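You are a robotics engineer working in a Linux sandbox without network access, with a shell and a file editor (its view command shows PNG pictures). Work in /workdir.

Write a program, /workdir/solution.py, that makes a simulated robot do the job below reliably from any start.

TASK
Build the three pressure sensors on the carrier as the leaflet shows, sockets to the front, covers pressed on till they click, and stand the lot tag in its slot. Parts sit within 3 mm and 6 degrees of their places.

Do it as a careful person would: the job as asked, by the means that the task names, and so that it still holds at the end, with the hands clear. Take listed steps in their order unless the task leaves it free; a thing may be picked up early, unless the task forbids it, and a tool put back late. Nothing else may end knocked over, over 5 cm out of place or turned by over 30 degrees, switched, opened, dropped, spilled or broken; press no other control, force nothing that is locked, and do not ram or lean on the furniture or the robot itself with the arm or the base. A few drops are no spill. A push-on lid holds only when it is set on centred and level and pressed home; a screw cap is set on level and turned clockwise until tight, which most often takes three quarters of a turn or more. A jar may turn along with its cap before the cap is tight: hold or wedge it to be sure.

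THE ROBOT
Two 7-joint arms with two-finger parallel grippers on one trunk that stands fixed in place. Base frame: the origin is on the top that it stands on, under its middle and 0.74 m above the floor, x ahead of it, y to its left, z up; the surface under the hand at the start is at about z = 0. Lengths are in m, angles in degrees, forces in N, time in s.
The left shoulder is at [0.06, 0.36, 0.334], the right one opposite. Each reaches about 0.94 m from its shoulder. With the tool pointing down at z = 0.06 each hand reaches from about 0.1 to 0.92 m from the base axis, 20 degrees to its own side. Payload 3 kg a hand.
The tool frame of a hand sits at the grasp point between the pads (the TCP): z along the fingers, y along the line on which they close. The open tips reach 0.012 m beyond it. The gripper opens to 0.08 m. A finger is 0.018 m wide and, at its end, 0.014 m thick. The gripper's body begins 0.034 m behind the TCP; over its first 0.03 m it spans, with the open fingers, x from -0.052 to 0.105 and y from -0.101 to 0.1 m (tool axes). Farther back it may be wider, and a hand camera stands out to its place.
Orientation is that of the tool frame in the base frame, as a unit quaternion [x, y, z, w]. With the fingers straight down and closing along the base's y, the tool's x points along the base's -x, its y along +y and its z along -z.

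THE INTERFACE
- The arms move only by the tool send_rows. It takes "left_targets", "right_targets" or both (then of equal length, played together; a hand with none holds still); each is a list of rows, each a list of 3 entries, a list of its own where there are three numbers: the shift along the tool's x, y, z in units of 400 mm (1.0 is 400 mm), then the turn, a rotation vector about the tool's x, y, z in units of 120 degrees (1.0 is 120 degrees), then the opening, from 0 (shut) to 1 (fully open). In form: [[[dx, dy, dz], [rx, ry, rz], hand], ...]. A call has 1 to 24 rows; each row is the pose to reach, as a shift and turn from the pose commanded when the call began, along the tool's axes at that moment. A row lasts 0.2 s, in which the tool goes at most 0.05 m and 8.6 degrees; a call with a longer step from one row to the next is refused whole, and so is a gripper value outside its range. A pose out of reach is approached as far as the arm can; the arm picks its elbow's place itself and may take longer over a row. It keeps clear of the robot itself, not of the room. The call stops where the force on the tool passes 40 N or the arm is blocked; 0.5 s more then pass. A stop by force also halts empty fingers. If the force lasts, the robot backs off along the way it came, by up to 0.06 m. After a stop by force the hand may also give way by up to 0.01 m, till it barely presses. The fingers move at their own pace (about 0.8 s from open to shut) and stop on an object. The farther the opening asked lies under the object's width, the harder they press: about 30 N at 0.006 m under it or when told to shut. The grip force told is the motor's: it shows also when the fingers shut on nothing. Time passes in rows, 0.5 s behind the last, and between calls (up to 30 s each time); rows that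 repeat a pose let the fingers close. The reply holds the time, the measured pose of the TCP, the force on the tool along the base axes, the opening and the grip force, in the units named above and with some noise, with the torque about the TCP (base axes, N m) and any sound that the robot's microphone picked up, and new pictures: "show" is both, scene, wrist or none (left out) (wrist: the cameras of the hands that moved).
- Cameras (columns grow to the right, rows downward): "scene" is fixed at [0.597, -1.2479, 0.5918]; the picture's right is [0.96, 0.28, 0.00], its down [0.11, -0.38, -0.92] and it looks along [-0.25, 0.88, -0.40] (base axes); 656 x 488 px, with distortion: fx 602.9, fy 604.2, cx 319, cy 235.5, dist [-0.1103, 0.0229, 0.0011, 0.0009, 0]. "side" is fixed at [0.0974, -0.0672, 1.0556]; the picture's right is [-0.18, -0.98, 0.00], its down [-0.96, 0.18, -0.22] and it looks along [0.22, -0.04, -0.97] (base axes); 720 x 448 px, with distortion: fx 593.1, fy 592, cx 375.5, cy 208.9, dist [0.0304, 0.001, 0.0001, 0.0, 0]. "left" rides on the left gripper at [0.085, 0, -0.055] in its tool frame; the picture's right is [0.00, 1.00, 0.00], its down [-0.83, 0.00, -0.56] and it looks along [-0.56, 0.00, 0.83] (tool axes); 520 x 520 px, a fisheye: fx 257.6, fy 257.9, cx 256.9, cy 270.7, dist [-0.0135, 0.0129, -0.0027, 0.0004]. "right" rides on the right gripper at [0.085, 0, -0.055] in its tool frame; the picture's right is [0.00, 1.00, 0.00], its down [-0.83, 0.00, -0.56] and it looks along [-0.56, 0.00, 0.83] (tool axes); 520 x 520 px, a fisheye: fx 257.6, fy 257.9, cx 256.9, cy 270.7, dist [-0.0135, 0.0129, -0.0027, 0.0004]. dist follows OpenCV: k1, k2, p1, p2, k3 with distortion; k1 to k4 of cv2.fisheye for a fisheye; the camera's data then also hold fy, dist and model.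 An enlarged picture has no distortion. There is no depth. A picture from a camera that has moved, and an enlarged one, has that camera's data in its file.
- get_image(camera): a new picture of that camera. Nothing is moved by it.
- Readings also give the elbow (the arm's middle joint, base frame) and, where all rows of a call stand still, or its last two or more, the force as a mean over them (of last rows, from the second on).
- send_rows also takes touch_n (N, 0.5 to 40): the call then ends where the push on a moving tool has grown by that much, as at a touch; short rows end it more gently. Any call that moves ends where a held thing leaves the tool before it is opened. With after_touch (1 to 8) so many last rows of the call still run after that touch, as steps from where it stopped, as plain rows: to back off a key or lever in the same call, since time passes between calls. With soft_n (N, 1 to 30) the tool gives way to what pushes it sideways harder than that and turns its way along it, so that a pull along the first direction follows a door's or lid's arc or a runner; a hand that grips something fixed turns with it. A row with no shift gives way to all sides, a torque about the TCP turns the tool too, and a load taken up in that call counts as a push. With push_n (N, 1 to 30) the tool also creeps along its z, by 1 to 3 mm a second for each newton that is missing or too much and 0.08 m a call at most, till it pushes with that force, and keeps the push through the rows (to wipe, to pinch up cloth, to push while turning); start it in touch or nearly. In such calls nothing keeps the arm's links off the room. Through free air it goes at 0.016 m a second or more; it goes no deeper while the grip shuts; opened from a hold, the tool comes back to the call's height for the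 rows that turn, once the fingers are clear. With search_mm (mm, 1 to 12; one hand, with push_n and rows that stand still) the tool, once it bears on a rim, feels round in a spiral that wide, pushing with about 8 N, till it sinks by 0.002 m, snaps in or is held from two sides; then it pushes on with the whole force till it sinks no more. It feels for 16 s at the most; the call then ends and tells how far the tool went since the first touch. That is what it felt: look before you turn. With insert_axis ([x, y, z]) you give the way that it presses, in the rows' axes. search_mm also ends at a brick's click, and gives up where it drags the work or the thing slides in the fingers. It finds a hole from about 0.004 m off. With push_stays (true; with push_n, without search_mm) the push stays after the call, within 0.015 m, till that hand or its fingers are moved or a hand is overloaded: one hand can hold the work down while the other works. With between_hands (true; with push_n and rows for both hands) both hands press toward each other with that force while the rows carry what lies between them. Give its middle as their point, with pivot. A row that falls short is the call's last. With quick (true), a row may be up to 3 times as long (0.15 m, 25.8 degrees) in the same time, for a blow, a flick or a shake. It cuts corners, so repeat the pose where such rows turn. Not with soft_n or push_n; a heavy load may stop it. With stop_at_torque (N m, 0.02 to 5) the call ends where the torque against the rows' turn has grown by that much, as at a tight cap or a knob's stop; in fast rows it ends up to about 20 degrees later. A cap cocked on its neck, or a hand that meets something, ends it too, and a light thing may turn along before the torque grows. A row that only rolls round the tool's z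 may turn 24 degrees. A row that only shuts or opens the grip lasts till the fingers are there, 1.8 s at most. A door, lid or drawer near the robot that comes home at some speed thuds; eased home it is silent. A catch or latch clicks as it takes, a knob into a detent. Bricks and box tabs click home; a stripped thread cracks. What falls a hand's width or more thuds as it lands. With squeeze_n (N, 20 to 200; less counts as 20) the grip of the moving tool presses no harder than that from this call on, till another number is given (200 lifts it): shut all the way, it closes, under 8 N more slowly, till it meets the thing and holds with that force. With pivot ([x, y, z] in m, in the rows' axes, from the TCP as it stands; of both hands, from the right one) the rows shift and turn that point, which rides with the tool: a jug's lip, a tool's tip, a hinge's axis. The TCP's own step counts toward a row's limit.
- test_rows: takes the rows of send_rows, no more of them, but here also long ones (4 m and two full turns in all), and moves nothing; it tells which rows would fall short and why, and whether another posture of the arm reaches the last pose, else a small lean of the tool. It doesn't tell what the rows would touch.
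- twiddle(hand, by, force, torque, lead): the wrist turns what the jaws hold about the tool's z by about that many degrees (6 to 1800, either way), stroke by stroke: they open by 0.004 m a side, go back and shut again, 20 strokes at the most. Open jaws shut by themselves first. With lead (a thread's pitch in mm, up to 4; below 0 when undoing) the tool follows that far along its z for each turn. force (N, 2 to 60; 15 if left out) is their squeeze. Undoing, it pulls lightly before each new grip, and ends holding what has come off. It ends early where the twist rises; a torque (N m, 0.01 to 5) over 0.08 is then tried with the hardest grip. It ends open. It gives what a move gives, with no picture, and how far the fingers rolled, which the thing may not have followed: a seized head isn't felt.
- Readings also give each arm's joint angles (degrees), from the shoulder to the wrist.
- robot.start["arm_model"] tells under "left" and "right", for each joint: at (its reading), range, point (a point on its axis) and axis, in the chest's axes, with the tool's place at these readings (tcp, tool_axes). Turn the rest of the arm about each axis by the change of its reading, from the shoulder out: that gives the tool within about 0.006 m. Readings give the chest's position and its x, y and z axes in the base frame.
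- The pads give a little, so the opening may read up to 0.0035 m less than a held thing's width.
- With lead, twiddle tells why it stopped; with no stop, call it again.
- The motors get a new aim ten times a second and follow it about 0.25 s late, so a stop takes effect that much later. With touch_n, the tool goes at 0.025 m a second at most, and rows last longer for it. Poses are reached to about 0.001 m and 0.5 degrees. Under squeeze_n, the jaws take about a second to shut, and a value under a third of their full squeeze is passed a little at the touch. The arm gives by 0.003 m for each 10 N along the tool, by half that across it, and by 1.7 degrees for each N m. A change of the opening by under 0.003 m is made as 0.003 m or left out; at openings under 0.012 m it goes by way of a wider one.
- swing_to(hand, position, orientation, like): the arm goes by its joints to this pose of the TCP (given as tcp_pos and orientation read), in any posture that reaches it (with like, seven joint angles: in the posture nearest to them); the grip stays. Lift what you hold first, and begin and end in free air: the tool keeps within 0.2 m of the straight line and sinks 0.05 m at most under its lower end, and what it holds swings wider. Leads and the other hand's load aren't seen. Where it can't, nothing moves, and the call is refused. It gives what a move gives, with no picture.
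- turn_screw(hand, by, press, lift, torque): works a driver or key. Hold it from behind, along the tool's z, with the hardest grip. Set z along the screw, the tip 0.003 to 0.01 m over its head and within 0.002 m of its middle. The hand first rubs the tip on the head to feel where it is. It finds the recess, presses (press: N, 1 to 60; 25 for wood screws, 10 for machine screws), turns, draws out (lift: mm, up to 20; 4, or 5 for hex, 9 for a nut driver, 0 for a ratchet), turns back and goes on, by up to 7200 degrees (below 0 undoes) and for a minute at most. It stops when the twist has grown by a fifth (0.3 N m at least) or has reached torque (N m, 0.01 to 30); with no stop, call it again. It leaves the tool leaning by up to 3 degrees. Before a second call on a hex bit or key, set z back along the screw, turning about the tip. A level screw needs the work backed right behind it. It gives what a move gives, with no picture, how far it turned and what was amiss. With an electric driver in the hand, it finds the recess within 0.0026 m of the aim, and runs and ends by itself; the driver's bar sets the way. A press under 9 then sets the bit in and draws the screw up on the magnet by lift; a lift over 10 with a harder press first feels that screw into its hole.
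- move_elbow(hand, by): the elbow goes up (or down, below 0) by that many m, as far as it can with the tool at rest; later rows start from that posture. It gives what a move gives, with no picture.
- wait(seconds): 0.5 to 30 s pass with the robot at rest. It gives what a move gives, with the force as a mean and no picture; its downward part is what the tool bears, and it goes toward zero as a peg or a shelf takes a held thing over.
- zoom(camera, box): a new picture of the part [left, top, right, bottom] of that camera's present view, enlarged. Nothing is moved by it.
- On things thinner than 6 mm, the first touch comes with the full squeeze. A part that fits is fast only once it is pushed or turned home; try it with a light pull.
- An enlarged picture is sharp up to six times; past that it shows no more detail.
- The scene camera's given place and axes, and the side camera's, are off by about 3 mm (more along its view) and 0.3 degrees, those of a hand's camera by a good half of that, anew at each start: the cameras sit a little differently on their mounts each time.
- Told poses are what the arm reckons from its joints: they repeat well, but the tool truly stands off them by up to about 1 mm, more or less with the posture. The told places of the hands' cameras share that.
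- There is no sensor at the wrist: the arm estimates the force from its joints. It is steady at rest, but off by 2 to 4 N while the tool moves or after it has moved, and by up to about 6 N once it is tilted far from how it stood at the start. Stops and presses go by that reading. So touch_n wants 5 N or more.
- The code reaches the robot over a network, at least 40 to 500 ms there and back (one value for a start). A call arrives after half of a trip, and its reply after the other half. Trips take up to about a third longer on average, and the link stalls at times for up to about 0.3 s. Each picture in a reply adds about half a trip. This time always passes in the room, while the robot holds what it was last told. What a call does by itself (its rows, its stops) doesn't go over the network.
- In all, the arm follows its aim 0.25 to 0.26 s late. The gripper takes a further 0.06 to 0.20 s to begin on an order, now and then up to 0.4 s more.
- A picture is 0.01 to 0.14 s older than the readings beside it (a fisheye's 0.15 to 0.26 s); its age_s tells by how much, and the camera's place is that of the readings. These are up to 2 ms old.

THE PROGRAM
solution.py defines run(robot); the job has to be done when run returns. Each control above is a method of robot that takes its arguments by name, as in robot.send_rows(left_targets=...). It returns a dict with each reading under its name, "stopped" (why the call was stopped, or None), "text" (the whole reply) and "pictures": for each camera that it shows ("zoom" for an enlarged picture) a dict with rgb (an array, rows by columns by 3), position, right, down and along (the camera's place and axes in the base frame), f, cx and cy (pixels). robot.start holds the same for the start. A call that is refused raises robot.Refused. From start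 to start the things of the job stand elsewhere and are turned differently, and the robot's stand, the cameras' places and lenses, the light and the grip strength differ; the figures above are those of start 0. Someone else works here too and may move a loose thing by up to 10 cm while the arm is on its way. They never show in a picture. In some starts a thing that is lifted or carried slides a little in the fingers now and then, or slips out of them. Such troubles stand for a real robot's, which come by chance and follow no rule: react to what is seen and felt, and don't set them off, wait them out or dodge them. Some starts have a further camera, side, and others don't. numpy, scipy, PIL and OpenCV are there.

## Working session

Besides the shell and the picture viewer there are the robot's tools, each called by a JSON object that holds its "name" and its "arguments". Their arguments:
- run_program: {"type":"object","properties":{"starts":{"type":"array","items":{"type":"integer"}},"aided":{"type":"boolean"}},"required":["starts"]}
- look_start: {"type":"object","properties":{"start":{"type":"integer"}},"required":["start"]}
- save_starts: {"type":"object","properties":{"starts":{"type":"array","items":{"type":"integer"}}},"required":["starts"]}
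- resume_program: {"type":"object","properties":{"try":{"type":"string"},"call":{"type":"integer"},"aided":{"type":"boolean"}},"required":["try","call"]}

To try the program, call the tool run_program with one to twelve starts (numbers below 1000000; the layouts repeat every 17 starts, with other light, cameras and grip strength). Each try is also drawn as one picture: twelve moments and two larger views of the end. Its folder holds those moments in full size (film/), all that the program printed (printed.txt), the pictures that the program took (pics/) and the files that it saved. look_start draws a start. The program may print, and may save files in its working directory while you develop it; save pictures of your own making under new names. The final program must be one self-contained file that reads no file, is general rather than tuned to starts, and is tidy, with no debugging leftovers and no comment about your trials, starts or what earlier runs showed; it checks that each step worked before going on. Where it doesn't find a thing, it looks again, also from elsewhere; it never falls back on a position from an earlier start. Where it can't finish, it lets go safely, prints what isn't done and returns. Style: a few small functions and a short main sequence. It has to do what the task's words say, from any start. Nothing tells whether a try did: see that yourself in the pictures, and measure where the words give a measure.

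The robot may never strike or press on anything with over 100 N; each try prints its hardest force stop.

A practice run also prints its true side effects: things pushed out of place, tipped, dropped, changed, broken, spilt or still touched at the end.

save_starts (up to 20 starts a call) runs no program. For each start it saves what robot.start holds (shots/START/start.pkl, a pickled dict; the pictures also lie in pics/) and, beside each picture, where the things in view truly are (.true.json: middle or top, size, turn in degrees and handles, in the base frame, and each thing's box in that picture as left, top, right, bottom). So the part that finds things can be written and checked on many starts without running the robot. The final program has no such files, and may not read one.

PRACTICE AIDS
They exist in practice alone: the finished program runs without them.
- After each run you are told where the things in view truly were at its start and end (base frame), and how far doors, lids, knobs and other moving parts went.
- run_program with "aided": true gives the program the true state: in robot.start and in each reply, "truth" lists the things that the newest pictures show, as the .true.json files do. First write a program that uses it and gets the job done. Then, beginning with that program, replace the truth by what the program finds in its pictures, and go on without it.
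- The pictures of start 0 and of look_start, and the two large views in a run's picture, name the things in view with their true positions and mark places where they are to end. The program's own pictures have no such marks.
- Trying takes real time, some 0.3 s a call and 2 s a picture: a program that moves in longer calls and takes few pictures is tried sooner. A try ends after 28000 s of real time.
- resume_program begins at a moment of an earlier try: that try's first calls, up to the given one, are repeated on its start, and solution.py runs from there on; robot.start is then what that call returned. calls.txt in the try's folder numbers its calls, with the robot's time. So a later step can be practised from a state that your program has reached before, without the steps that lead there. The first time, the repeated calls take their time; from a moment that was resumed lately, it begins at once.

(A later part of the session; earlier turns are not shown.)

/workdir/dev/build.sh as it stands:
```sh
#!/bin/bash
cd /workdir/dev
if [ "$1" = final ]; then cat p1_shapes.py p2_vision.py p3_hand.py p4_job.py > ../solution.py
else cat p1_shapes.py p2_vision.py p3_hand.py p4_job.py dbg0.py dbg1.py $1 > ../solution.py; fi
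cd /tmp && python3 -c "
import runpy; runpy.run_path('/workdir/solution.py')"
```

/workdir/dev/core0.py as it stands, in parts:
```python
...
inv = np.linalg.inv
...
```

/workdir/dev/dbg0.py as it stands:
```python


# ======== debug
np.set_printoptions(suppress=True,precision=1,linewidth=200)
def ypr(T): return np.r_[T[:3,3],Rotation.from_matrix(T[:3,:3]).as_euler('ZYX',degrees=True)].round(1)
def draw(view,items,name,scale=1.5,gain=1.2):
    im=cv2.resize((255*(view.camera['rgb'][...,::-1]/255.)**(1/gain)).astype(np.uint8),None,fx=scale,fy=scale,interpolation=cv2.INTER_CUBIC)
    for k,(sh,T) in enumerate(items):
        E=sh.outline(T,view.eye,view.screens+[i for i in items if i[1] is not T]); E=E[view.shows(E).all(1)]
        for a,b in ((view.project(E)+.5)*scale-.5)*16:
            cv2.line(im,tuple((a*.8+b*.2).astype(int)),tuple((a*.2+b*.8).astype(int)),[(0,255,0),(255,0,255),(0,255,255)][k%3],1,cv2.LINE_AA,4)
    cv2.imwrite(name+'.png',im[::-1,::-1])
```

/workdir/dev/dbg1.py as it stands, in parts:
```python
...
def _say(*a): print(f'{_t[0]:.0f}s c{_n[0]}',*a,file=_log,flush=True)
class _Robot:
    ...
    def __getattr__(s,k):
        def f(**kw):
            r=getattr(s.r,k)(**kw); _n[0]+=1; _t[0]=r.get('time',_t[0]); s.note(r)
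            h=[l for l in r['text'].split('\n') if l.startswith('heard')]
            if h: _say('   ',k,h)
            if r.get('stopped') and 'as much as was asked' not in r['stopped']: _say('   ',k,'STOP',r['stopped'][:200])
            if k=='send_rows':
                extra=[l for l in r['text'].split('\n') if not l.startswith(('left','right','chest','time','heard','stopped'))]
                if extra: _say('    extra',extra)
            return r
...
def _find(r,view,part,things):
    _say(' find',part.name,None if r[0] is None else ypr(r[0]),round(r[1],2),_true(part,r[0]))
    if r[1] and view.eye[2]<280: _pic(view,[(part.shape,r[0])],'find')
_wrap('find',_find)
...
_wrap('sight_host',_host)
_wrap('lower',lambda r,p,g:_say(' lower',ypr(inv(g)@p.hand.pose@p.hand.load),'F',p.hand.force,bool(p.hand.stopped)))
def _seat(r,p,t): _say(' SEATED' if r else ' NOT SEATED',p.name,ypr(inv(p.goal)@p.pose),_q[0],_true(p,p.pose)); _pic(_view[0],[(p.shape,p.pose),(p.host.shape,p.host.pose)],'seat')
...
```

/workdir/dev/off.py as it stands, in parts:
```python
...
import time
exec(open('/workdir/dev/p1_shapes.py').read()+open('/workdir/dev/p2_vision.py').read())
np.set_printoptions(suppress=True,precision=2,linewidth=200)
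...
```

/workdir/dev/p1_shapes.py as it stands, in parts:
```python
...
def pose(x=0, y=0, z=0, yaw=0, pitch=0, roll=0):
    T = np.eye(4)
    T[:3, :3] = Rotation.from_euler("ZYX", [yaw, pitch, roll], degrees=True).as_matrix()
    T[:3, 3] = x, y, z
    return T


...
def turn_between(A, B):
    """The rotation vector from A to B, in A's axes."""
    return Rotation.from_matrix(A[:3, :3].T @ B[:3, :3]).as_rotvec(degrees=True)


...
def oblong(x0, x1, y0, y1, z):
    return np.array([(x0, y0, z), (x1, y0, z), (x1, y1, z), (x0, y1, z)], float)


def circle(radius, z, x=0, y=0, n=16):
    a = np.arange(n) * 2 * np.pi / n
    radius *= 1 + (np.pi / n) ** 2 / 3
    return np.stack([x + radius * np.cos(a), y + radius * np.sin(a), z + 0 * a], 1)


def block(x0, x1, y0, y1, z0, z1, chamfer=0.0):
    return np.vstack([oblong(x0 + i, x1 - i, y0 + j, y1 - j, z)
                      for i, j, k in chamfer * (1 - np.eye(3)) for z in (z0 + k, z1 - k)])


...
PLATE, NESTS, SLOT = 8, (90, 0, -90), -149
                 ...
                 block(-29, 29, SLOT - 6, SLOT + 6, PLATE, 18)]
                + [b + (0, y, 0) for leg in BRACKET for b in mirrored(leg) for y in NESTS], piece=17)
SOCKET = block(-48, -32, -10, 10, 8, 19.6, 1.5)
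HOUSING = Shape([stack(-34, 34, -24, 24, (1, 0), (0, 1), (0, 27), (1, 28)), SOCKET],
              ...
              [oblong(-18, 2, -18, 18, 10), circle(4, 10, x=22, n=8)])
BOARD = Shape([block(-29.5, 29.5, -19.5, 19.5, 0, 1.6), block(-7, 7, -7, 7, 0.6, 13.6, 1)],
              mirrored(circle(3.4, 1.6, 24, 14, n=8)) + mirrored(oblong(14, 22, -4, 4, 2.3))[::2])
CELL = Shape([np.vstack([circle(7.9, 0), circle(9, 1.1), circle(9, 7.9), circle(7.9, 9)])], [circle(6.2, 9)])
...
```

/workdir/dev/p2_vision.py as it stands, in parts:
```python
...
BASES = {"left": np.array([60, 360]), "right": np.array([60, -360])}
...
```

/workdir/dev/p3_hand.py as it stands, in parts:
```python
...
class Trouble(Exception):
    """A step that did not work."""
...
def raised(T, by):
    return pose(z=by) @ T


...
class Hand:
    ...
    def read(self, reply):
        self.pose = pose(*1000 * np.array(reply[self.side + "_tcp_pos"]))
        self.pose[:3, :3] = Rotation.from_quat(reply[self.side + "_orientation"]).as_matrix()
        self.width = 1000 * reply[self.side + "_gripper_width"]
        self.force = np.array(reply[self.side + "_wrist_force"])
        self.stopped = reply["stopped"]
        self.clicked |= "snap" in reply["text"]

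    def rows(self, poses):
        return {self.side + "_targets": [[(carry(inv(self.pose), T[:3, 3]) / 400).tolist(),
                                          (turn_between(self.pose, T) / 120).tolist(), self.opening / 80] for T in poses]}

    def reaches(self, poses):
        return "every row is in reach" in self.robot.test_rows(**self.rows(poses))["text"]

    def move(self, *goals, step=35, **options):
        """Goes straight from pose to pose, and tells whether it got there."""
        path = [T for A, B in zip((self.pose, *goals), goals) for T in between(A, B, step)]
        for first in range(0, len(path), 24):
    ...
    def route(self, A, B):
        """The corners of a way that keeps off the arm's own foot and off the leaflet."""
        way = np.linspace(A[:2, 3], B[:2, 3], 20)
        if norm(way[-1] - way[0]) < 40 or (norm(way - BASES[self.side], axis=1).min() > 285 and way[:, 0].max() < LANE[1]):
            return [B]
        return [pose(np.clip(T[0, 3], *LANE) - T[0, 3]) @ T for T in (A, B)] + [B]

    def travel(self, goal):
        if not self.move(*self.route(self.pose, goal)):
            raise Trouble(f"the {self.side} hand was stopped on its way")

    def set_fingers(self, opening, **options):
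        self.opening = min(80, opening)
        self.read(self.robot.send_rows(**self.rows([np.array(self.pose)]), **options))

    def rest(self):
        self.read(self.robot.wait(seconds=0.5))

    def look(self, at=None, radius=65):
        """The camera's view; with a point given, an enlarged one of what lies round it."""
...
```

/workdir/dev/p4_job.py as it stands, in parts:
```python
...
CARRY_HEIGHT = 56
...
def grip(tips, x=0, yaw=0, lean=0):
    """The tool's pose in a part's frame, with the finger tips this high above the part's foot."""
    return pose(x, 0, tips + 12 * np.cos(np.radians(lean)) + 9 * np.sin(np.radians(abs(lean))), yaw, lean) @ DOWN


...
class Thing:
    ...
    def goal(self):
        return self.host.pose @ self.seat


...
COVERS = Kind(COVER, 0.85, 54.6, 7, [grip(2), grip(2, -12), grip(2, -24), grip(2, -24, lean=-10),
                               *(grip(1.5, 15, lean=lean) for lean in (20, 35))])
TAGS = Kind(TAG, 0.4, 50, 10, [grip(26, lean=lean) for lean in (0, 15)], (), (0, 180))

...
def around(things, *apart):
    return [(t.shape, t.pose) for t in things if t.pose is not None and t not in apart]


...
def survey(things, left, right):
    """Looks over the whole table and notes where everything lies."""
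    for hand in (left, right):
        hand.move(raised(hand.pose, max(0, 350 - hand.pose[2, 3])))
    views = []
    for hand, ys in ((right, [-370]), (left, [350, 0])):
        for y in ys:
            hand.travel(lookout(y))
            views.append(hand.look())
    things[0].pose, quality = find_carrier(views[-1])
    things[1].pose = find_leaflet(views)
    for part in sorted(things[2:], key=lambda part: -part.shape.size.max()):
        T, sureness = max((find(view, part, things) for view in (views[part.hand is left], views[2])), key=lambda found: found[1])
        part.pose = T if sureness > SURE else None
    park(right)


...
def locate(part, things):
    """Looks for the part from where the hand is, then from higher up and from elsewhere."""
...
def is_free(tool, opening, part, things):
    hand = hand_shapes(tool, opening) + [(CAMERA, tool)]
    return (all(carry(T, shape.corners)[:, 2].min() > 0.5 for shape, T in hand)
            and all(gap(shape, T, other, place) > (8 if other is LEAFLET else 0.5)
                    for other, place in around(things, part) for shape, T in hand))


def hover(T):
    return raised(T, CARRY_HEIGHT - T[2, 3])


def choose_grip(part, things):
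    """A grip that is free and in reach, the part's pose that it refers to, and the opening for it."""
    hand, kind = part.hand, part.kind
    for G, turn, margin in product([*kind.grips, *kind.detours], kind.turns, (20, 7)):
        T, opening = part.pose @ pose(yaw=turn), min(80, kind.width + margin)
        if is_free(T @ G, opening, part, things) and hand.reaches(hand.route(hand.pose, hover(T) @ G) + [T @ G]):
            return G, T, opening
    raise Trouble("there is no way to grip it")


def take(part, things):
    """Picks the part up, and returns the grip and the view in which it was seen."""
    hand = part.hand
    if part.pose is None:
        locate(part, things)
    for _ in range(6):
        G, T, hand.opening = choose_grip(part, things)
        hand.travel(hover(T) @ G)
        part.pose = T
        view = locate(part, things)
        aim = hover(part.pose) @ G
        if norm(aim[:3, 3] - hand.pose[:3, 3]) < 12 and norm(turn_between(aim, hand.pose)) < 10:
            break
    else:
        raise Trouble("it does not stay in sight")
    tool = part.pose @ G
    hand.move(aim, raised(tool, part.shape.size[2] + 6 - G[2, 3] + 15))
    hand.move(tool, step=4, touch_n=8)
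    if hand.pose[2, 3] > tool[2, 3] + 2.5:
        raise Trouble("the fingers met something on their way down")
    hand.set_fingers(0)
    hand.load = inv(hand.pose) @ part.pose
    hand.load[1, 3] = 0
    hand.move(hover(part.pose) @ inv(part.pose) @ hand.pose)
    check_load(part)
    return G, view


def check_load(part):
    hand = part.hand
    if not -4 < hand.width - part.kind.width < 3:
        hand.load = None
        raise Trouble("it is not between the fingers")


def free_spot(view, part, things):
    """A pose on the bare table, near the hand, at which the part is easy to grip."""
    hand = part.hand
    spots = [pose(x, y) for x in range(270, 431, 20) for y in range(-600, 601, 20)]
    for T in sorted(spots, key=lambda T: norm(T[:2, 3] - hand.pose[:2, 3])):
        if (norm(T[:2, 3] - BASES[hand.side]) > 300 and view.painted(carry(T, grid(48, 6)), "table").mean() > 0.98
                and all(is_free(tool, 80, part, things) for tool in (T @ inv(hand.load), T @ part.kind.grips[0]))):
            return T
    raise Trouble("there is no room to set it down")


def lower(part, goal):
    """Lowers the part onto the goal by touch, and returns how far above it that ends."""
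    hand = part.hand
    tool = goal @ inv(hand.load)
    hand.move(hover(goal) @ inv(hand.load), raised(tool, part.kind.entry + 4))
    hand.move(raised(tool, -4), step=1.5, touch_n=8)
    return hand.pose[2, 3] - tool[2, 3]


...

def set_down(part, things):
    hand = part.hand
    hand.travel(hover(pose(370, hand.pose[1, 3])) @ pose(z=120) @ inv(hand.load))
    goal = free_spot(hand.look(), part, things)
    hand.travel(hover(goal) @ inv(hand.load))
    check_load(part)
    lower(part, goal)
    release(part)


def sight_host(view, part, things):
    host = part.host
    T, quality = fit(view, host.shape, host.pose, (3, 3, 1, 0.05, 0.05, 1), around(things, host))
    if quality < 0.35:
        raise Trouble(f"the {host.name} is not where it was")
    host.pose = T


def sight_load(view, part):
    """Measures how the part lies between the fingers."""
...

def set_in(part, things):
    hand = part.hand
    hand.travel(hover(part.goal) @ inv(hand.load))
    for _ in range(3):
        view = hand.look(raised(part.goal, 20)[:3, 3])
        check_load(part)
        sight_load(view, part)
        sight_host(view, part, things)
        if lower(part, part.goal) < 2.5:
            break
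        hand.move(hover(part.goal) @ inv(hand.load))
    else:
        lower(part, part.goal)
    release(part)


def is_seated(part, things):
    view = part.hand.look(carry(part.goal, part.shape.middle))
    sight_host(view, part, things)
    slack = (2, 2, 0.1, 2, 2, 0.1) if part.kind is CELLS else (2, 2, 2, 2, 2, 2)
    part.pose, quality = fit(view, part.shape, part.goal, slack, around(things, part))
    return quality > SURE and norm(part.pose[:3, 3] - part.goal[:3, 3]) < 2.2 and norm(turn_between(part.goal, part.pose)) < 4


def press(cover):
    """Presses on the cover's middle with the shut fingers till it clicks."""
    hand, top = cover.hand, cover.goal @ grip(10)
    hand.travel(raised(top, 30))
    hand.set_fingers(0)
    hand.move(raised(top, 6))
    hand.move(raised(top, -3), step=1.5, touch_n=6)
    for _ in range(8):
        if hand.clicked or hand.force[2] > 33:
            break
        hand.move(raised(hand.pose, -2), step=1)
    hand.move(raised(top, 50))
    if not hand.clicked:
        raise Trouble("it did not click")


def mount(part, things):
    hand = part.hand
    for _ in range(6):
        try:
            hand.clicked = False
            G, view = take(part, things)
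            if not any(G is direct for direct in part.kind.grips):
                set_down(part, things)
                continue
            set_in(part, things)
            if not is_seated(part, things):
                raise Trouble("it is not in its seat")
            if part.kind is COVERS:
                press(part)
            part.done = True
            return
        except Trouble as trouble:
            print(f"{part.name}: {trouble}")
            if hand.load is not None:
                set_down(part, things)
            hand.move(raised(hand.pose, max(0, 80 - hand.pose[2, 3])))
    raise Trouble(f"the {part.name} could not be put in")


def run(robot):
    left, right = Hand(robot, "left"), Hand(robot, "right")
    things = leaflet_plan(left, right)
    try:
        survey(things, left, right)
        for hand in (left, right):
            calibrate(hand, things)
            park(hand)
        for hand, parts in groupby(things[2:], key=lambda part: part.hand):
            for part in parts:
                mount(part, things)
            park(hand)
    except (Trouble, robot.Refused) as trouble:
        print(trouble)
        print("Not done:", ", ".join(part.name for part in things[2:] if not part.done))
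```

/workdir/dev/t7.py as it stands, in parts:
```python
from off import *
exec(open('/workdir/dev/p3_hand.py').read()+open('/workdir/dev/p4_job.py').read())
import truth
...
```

```bash
cd /workdir; python3 - <<'E'
s=open('dev/p1_shapes.py').read()
s=s.replace("block(-29.5, 29.5, -19.5, 19.5, 0, 1.6), block(-7, 7, -7, 7, 0.6, 13.6, 1)","block(-29.25, 29.25, -19.25, 19.25, 0, 1.6), block(-7, 7, -7, 7, 0.6, 13.7, 1)").replace("circle(3.4, 1.6, 24, 14, n=8)","circle(3.3, 1.6, 23.65, 13.75, n=8)")
s=s.replace("for y in NESTS], piece=17)","for y in NESTS],\n                [oblong(-26.6, 26.6, SLOT - 3.1, SLOT + 3.1, 18)], piece=17)")
open('dev/p1_shapes.py','w').write(s)

s=open('dev/p3_hand.py').read()
s=s.replace('''    def reaches(self, poses):
        return "every row is in reach" in self.robot.test_rows(**self.rows(poses))["text"]
''','''    def reaches(self, poses):
        """Whether it can pass through the poses, with room to spare towards the arm's foot."""
        inward = [BASES[self.side] - T[:2, 3] for T in poses]
        poses = [pose(*6 * way / norm(way)) @ T for way, T in zip(inward, poses)]
        return "every row is in reach" in self.robot.test_rows(**self.rows(poses))["text"]
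''')
s=s.replace('''    def set_fingers(''','''    def feel_to(self, goal, step=5):
        return self.move(goal, step=step, touch_n=8)

    def feel_round(self):
        """Feels in a spiral for the hole that what it holds has just missed."""
        self.read(self.robot.send_rows(**self.rows([self.pose] * 3), push_n=10, search_mm=4,
                                       insert_axis=(-self.pose[2, :3]).tolist()))

    def rise_to(self, height):
        self.move(raised(self.pose, max(0, height - self.pose[2, 3])))

    def raise_elbow(self):
        self.read(self.robot.move_elbow(hand=self.side, by=0.2))

    def set_fingers(''').replace("[np.array(self.pose)]","[self.pose]")
open('dev/p3_hand.py','w').write(s)

s=open('dev/p4_job.py').read()
s=s.replace("        hand.move(raised(hand.pose, max(0, 350 - hand.pose[2, 3])))\n","        hand.rise_to(350)\n")
s=s.replace("[grip(26, lean=lean) for lean in (0, 15)]","[grip(26, lean=lean) for lean in (0, 15, 25)]")
a=s.index('def choose_grip('); b=s.index('def check_load(')
s=s[:a]+'''def choose_grip(part, things):
    """A grip that is free and in reach, the part's pose that it refers to, and the opening for it."""
    hand, kind = part.hand, part.kind
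    for (G, direct), turn in product([(G, True) for G in kind.grips] + [(G, False) for G in kind.detours], kind.turns):
        T = part.pose @ pose(yaw=turn)
        way = [*hand.route(hand.pose, hover(T) @ G), T @ G, hover(T) @ G]
        if direct:
            way += [*hand.route(way[-1], hover(part.goal) @ G), part.goal @ G]
        openings = [o for o in (min(80, kind.width + 20), kind.width + 7) if is_free(T @ G, o, part, things)]
        if openings and hand.reaches(way):
            return G, T, openings[0], direct
    raise Trouble("there is no way to grip it")


def take(part, things):
    """Picks the part up, and tells whether it can be set in with this grip."""
    hand = part.hand
    hand.raise_elbow()
    for _ in range(6):
        G, part.pose, hand.opening, direct = choose_grip(part, things)
        hand.travel(hover(part.pose) @ G)
        locate(part, things)
        aim = hover(part.pose) @ G
        if norm(aim[:3, 3] - hand.pose[:3, 3]) < 12 and norm(turn_between(aim, hand.pose)) < 10:
            break
    else:
        raise Trouble("it does not stay in sight")
    tool = part.pose @ G
    hand.move(aim, raised(aim, -5))
    hand.feel_to(tool)
    if hand.pose[2, 3] > tool[2, 3] + 2.5:
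        raise Trouble("the fingers met something on their way down")
    hand.set_fingers(0)
    hand.load = inv(hand.pose) @ part.pose
    hand.load[1, 3] = 0
    hand.rise_to(aim[2, 3])
    check_load(part)
    return direct


def holds(part):
    return part.hand.load is not None and -4 < part.hand.width - part.kind.width < 3


def check_load(part):
    if not holds(part):
        raise Trouble("it is not between the fingers")


'''+s[s.index('def free_spot('):]
a=s.index('def lower('); b=s.index('def set_down(')
s=s[:a]+'''def lower(part, goal, feel_round=False):
    """Lowers the part by touch, and tells whether it got down to the goal."""
    hand = part.hand
    tool = goal @ inv(hand.load)
    hand.move(hover(goal) @ inv(hand.load))
    if hand.feel_to(raised(tool, part.kind.entry + 4)):
        hand.feel_to(raised(tool, -4), step=1.5)
    if feel_round and hand.pose[2, 3] > tool[2, 3] + 2.5:
        hand.feel_round()
    return hand.pose[2, 3] < tool[2, 3] + 2.5


def release(part):
    hand = part.hand
    part.pose, hand.load = hand.pose @ hand.load, None
    hand.set_fingers(part.kind.width + 7)
    hand.rise_to(hand.pose[2, 3] + CARRY_HEIGHT - part.pose[2, 3])


'''+s[b:]
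s=s.replace("around(things, host))","around(things, host), 1.8)")
a=s.index('def set_in('); b=s.index('def is_seated(')
s=s[:a]+'''def set_in(part, things):
    hand = part.hand
    for attempt in range(3):
        hand.rise_to(hand.pose[2, 3] + CARRY_HEIGHT - (hand.pose @ hand.load)[2, 3])
        hand.travel(hover(part.goal) @ inv(hand.load))
        view = hand.look(raised(part.goal, 20)[:3, 3])
        check_load(part)
        sight_load(view, part)
        sight_host(view, part, things)
        if lower(part, part.goal, feel_round=attempt > 0):
            break
    release(part)


'''+s[b:]
s=s.replace('''    hand.move(raised(top, 6))
    hand.move(raised(top, -3), step=1.5, touch_n=6)
''','''    if hand.feel_to(raised(top, 5)):
        hand.feel_to(raised(top, -4), step=1.5)
''').replace("hand.force[2] > 33","hand.force[2] > 31")
a=s.index('def mount('); b=s.index('def run(')
s=s[:a]+'''def start_over(part, things):
    """Empties the hand and finds the part anew."""
    hand = part.hand
    hand.rest()
    hand.rise_to(90)
    if holds(part):
        set_down(part, things)
    elif hand.load is not None:
        part.pose, hand.load = hand.pose @ hand.load, None
    hand.set_fingers(80)
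    locate(part, things)


def mount(part, things):
    for attempt in range(6):
        try:
            if attempt or part.pose is None:
                start_over(part, things)
            part.hand.clicked = False
            if not take(part, things):
                set_down(part, things)
                if not take(part, things):
                    raise Trouble("it is still out of reach")
            set_in(part, things)
            if not is_seated(part, things):
                raise Trouble("it is not in its seat")
            if part.kind is COVERS:
                press(part)
            part.done = True
            return
        except Trouble as trouble:
            print(f"{part.name}: {trouble}")
    raise Trouble(f"the {part.name} could not be put in")


'''+s[b:]
open('dev/p4_job.py','w').write(s)
s=open('dev/dbg1.py').read()
s=s.replace("lambda r,p,g:_say(' lower',","lambda r,p,g:_say(' lower',r,")
s=s.replace("""            if k=='send_rows':""","""            if k=='test_rows' and 'every row' not in r['text']: _say('    test',r['text'][:230].replace('\\n',' '))
            if k=='send_rows':""")
s=s.replace("    _say(' find',","    if view.eye[2]<280 or _t[0]>30 or r[1]>.3: _say(' find',")
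s=s.replace("""    if r[1] and view.eye[2]<280:""","""    if r[1] and _t[0]>30:""")
open('dev/dbg1.py','w').write(s)
E
dev/build.sh
```

```text
(no output)
```

{"name": "run_program", "arguments": {"starts": [1,2,3,4], "aided": true}}

```text
start 1: the program ran to its end; ended at 601 s after 407 calls; force stops 0; side effects: none; picture: runs/016_start1/film.png
truly, at the start (base frame, m): lot tag middle [0.419, -0.268, 0.027], turned -87.0 degrees; white sensor housing middle [0.271, 0.34, 0.014], turned -99.0 degrees; pressure cell middle [0.268, -0.207, 0.01], turned -87.0 degrees; red sensor board middle [0.357, -0.346, 0.02], turned -87.0 degrees; black sensor housing middle [0.209, 0.456, 0.014], turned -56.0 degrees; pressure cell middle [0.272, -0.277, 0.01], turned -87.0 degrees; green sensor board middle [0.348, -0.199, 0.02], turned -87.0 degrees; blue sensor housing middle [0.193, 0.242, 0.014], turned -70.0 degrees; pressure cell middle [0.276, -0.347, 0.01], turned -87.0 degrees; yellow sensor board middle [0.353, -0.272, 0.02], turned -87.0 degrees; white sensor cover middle [0.446, 0.443, 0.005], turned -71.0 degrees; black sensor cover middle [0.375, 0.249, 0.005], turned -57.0 degrees; blue sensor cover middle [0.384, 0.349, 0.005], turned -87.0 degrees; leaflet middle [0.571, 0.155, 0.133], turned -94.0 degrees; sensor parts holder middle [0.33, -0.274, 0.008], turned -87.0 degrees
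truly, at the end (base frame, m): lot tag middle [0.285, -0.104, 0.029], turned 0.0 degrees; white sensor housing middle [0.278, 0.134, 0.022], turned -90.0 degrees; pressure cell middle [0.285, -0.045, 0.016], turned -77.0 degrees; red sensor board middle [0.286, 0.135, 0.028], turned -90.0 degrees; black sensor housing middle [0.278, 0.045, 0.022], turned -90.0 degrees; pressure cell middle [0.285, 0.046, 0.016], turned -79.0 degrees; green sensor board middle [0.286, 0.046, 0.028], turned -90.0 degrees; blue sensor housing middle [0.278, -0.045, 0.022], turned -90.0 degrees; pressure cell middle [0.286, 0.134, 0.016], turned -91.0 degrees; yellow sensor board middle [0.285, -0.045, 0.028], turned -90.0 degrees; white sensor cover middle [0.285, 0.134, 0.034], turned -90.0 degrees; black sensor cover middle [0.285, 0.045, 0.034], turned -90.0 degrees; blue sensor cover middle [0.285, -0.045, 0.034], turned -90.0 degrees; sensor parts holder middle [0.33, -0.274, 0.008], turned -87.0 degrees
black housing: it is not between the fingers

start 2: the program ran to its end; ended at 234 s after 341 calls; force stops 0; side effects: none; picture: runs/016_start2/film.png
truly, at the start (base frame, m): lot tag middle [0.341, -0.326, 0.027], turned -89.0 degrees; white sensor housing middle [0.211, 0.295, 0.014], turned -100.0 degrees; pressure cell middle [0.192, -0.258, 0.01], turned -89.0 degrees; red sensor board middle [0.275, -0.401, 0.02], turned -89.0 degrees; black sensor housing middle [0.212, 0.382, 0.014], turned -115.0 degrees; pressure cell middle [0.193, -0.328, 0.01], turned -89.0 degrees; green sensor board middle [0.273, -0.253, 0.02], turned -89.0 degrees; blue sensor housing middle [0.201, 0.206, 0.014], turned -116.0 degrees; pressure cell middle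 [0.194, -0.398, 0.01], turned -89.0 degrees; yellow sensor board middle [0.274, -0.327, 0.02], turned -89.0 degrees; white sensor cover middle [0.516, 0.383, 0.005], turned -94.0 degrees; black sensor cover middle [0.407, 0.154, 0.005], turned -82.0 degrees; blue sensor cover middle [0.4, 0.257, 0.005], turned -115.0 degrees; leaflet middle [0.588, 0.029, 0.133], turned -88.0 degrees; sensor parts holder middle [0.251, -0.327, 0.008], turned -89.0 degrees
truly, at the end (base frame, m): lot tag middle [0.341, -0.326, 0.027], turned -89.0 degrees; white sensor housing middle [0.278, 0.085, 0.022], turned -90.0 degrees; pressure cell middle [0.192, -0.258, 0.01], turned -89.0 degrees; red sensor board middle [0.275, -0.401, 0.02], turned -89.0 degrees; black sensor housing middle [0.278, -0.005, 0.022], turned -90.0 degrees; pressure cell middle [0.193, -0.328, 0.01], turned -89.0 degrees; green sensor board middle [0.273, -0.253, 0.02], turned -89.0 degrees; blue sensor housing middle [0.278, -0.095, 0.022], turned -90.0 degrees; pressure cell middle [0.194, -0.398, 0.01], turned -89.0 degrees; yellow sensor board middle [0.274, -0.327, 0.02], turned -89.0 degrees; white sensor cover middle [0.516, 0.383, 0.005], turned -94.0 degrees; black sensor cover middle [0.407, 0.154, 0.005], turned -82.0 degrees; blue sensor cover middle [0.4, 0.257, 0.005], turned -115.0 degrees; sensor parts holder middle [0.251, -0.327, 0.008], turned -89.0 degrees
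cell of the white housing: there is no way to grip it
cell of the white housing: there is no way to grip it
cell of the white housing: there is no way to grip it
cell of the white housing: there is no way to grip it
cell of the white housing: there is no way to grip it
cell of the white housing: there is no way to grip it
the cell of the white housing could not be put in
Not done: cell of the white housing, cell of the black housing, cell of the blue housing, red board, green board, yellow board, white cover, black cover, blue cover, lot tag

start 3: the program ran to its end; ended at 244 s after 165 calls; force stops 0; side effects: ps cell1 is still touched; picture: runs/016_start3/film.png
truly, at the start (base frame, m): lot tag middle [0.386, -0.313, 0.027], turned -72.0 degrees; white sensor housing middle [0.173, 0.252, 0.014], turned -90.0 degrees; pressure cell middle [0.223, -0.293, 0.01], turned -72.0 degrees; red sensor board middle [0.345, -0.404, 0.02], turned -72.0 degrees; black sensor housing middle [0.26, 0.402, 0.014], turned -115.0 degrees; pressure cell middle [0.245, -0.36, 0.01], turned -72.0 degrees; green sensor board middle [0.299, -0.264, 0.02], turned -72.0 degrees; blue sensor housing middle [0.297, 0.223, 0.014], turned -81.0 degrees; pressure cell middle [0.267, -0.426, 0.01], turned -72.0 degrees; yellow sensor board middle [0.322, -0.334, 0.02], turned -72.0 degrees; white sensor cover middle [0.468, 0.39, 0.005], turned -93.0 degrees; black sensor cover middle [0.403, 0.184, 0.005], turned -90.0 degrees; blue sensor cover middle [0.483, 0.287, 0.005], turned -98.0 degrees; leaflet middle [0.558, 0.002, 0.133], turned -90.0 degrees; sensor parts holder middle [0.3, -0.341, 0.008], turned -72.0 degrees
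truly, at the end (base frame, m): lot tag middle [0.386, -0.313, 0.027], turned -72.0 degrees; white sensor housing middle [0.278, 0.085, 0.022], turned -90.0 degrees; pressure cell middle [0.223, -0.293, 0.01], turned -72.0 degrees; red sensor board middle [0.345, -0.404, 0.02], turned -72.0 degrees; black sensor housing middle [0.278, -0.005, 0.022], turned -90.0 degrees; pressure cell middle [0.369, -0.358, 0.18], turned -77.0 degrees; green sensor board middle [0.299, -0.264, 0.02], turned -72.0 degrees; blue sensor housing middle [0.278, -0.095, 0.022], turned -90.0 degrees; pressure cell middle [0.267, -0.426, 0.01], turned -72.0 degrees; yellow sensor board middle [0.322, -0.334, 0.02], turned -72.0 degrees; white sensor cover middle [0.468, 0.39, 0.005], turned -93.0 degrees; black sensor cover middle [0.403, 0.184, 0.005], turned -90.0 degrees; blue sensor cover middle [0.483, 0.287, 0.005], turned -98.0 degrees; sensor parts holder middle [0.3, -0.341, 0.008], turned -72.0 degrees; leaflet middle [0.558, 0.002, 0.133], turned -90.0 degrees
black housing: the left hand was stopped on its way
cell of the white housing: there is no room to set it down
cell of the white housing: there is no room to set it down
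cell of the white housing: there is no room to set it down
cell of the white housing: there is no room to set it down
cell of the white housing: there is no room to set it down
cell of the white housing: there is no room to set it down
the cell of the white housing could not be put in
Not done: cell of the white housing, cell of the black housing, cell of the blue housing, red board, green board, yellow board, white cover, black cover, blue cover, lot tag

start 4: the program ran to its end; ended at 332 s after 517 calls; force stops 0; side effects: none; picture: runs/016_start4/film.png
truly, at the start (base frame, m): lot tag middle [0.344, -0.337, 0.027], turned -86.0 degrees; white sensor housing middle [0.173, 0.226, 0.014], turned -94.0 degrees; pressure cell middle [0.192, -0.277, 0.01], turned -86.0 degrees; red sensor board middle [0.282, -0.415, 0.02], turned -86.0 degrees; black sensor housing middle [0.256, 0.395, 0.014], turned -124.0 degrees; pressure cell middle [0.197, -0.347, 0.01], turned -86.0 degrees; green sensor board middle [0.272, -0.267, 0.02], turned -86.0 degrees; blue sensor housing middle [0.139, 0.119, 0.014], turned -60.0 degrees; pressure cell middle [0.201, -0.416, 0.01], turned -86.0 degrees; yellow sensor board middle [0.277, -0.341, 0.02], turned -86.0 degrees; white sensor cover middle [0.509, 0.303, 0.005], turned -70.0 degrees; black sensor cover middle [0.419, 0.163, 0.005], turned -61.0 degrees; blue sensor cover middle [0.402, 0.327, 0.005], turned -58.0 degrees; leaflet middle [0.629, -0.037, 0.133], turned -93.0 degrees; sensor parts holder middle [0.254, -0.343, 0.008], turned -86.0 degrees
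truly, at the end (base frame, m): lot tag middle [0.344, -0.337, 0.027], turned -86.0 degrees; white sensor housing middle [0.278, 0.085, 0.022], turned -90.0 degrees; pressure cell middle [0.285, 0.086, 0.016], turned -153.0 degrees; red sensor board middle [0.282, -0.415, 0.02], turned -86.0 degrees; black sensor housing middle [0.278, -0.005, 0.022], turned -90.0 degrees; pressure cell middle [0.197, -0.347, 0.01], turned -86.0 degrees; green sensor board middle [0.273, -0.267, 0.02], turned -86.0 degrees; blue sensor housing middle [0.278, -0.095, 0.022], turned -90.0 degrees; pressure cell middle [0.201, -0.416, 0.01], turned -86.0 degrees; yellow sensor board middle [0.277, -0.341, 0.02], turned -86.0 degrees; white sensor cover middle [0.509, 0.303, 0.005], turned -70.0 degrees; black sensor cover middle [0.419, 0.163, 0.005], turned -61.0 degrees; blue sensor cover middle [0.402, 0.327, 0.005], turned -58.0 degrees; sensor parts holder middle [0.254, -0.343, 0.008], turned -86.0 degrees; leaflet middle [0.629, -0.037, 0.133], turned -93.0 degrees
cell of the white housing: the fingers met something on their way down
cell of the white housing: the fingers met something on their way down
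cell of the black housing: there is no way to grip it
cell of the black housing: there is no way to grip it
cell of the black housing: there is no way to grip it
cell of the black housing: there is no way to grip it
cell of the black housing: there is no way to grip it
cell of the black housing: there is no way to grip it
the cell of the black housing could not be put in
Not done: cell of the black housing, cell of the blue housing, red board, green board, yellow board, white cover, black cover, blue cover, lot tag
```

```bash
cd /workdir; ls; ls runs | tail -20; wc -l dev/*.py; cat dev/build.sh
```

```text
dev
pics
runs
shots
solution.py
start0
v
008_start17
008_start18
008_start19
008_start20
008_start21
008_start22
008_start23
008_start24
008_start25
009_start0
010_start0
011_start0
012_start0
013_start0
014_start0
015_start0
016_start1
016_start2
016_start3
016_start4
   47 dev/base.py
   73 dev/bundle.py
   72 dev/core0.py
   12 dev/dbg0.py
   60 dev/dbg1.py
   18 dev/e1.py
   21 dev/e10.py
   31 dev/e2.py
   32 dev/e3.py
   28 dev/e4.py
   36 dev/e5.py
   19 dev/e6.py
    6 dev/e7.py
   60 dev/e8.py
   22 dev/e9.py
   24 dev/m2.py
   71 dev/m3.py
   20 dev/m4.py
   31 dev/meas.py
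   19 dev/mont.py
   28 dev/off.py
  150 dev/p1_shapes.py
  129 dev/p2_vision.py
  107 dev/p3_hand.py
  397 dev/p4_job.py
   25 dev/t1.py
   20 dev/t2.py
   18 dev/t3.py
   11 dev/t4.py
   11 dev/t5.py
   14 dev/t6.py
   12 dev/t7.py
   11 dev/t8.py
   33 dev/t9.py
   13 dev/truth.py
 1681 total
#!/bin/bash
cd /workdir/dev
if [ "$1" = final ]; then cat p1_shapes.py p2_vision.py p3_hand.py p4_job.py > ../solution.py
else cat p1_shapes.py p2_vision.py p3_hand.py p4_job.py dbg0.py dbg1.py $1 > ../solution.py; fi
cd /tmp && python3 -c "
import runpy; runpy.run_path('/workdir/solution.py')"
```

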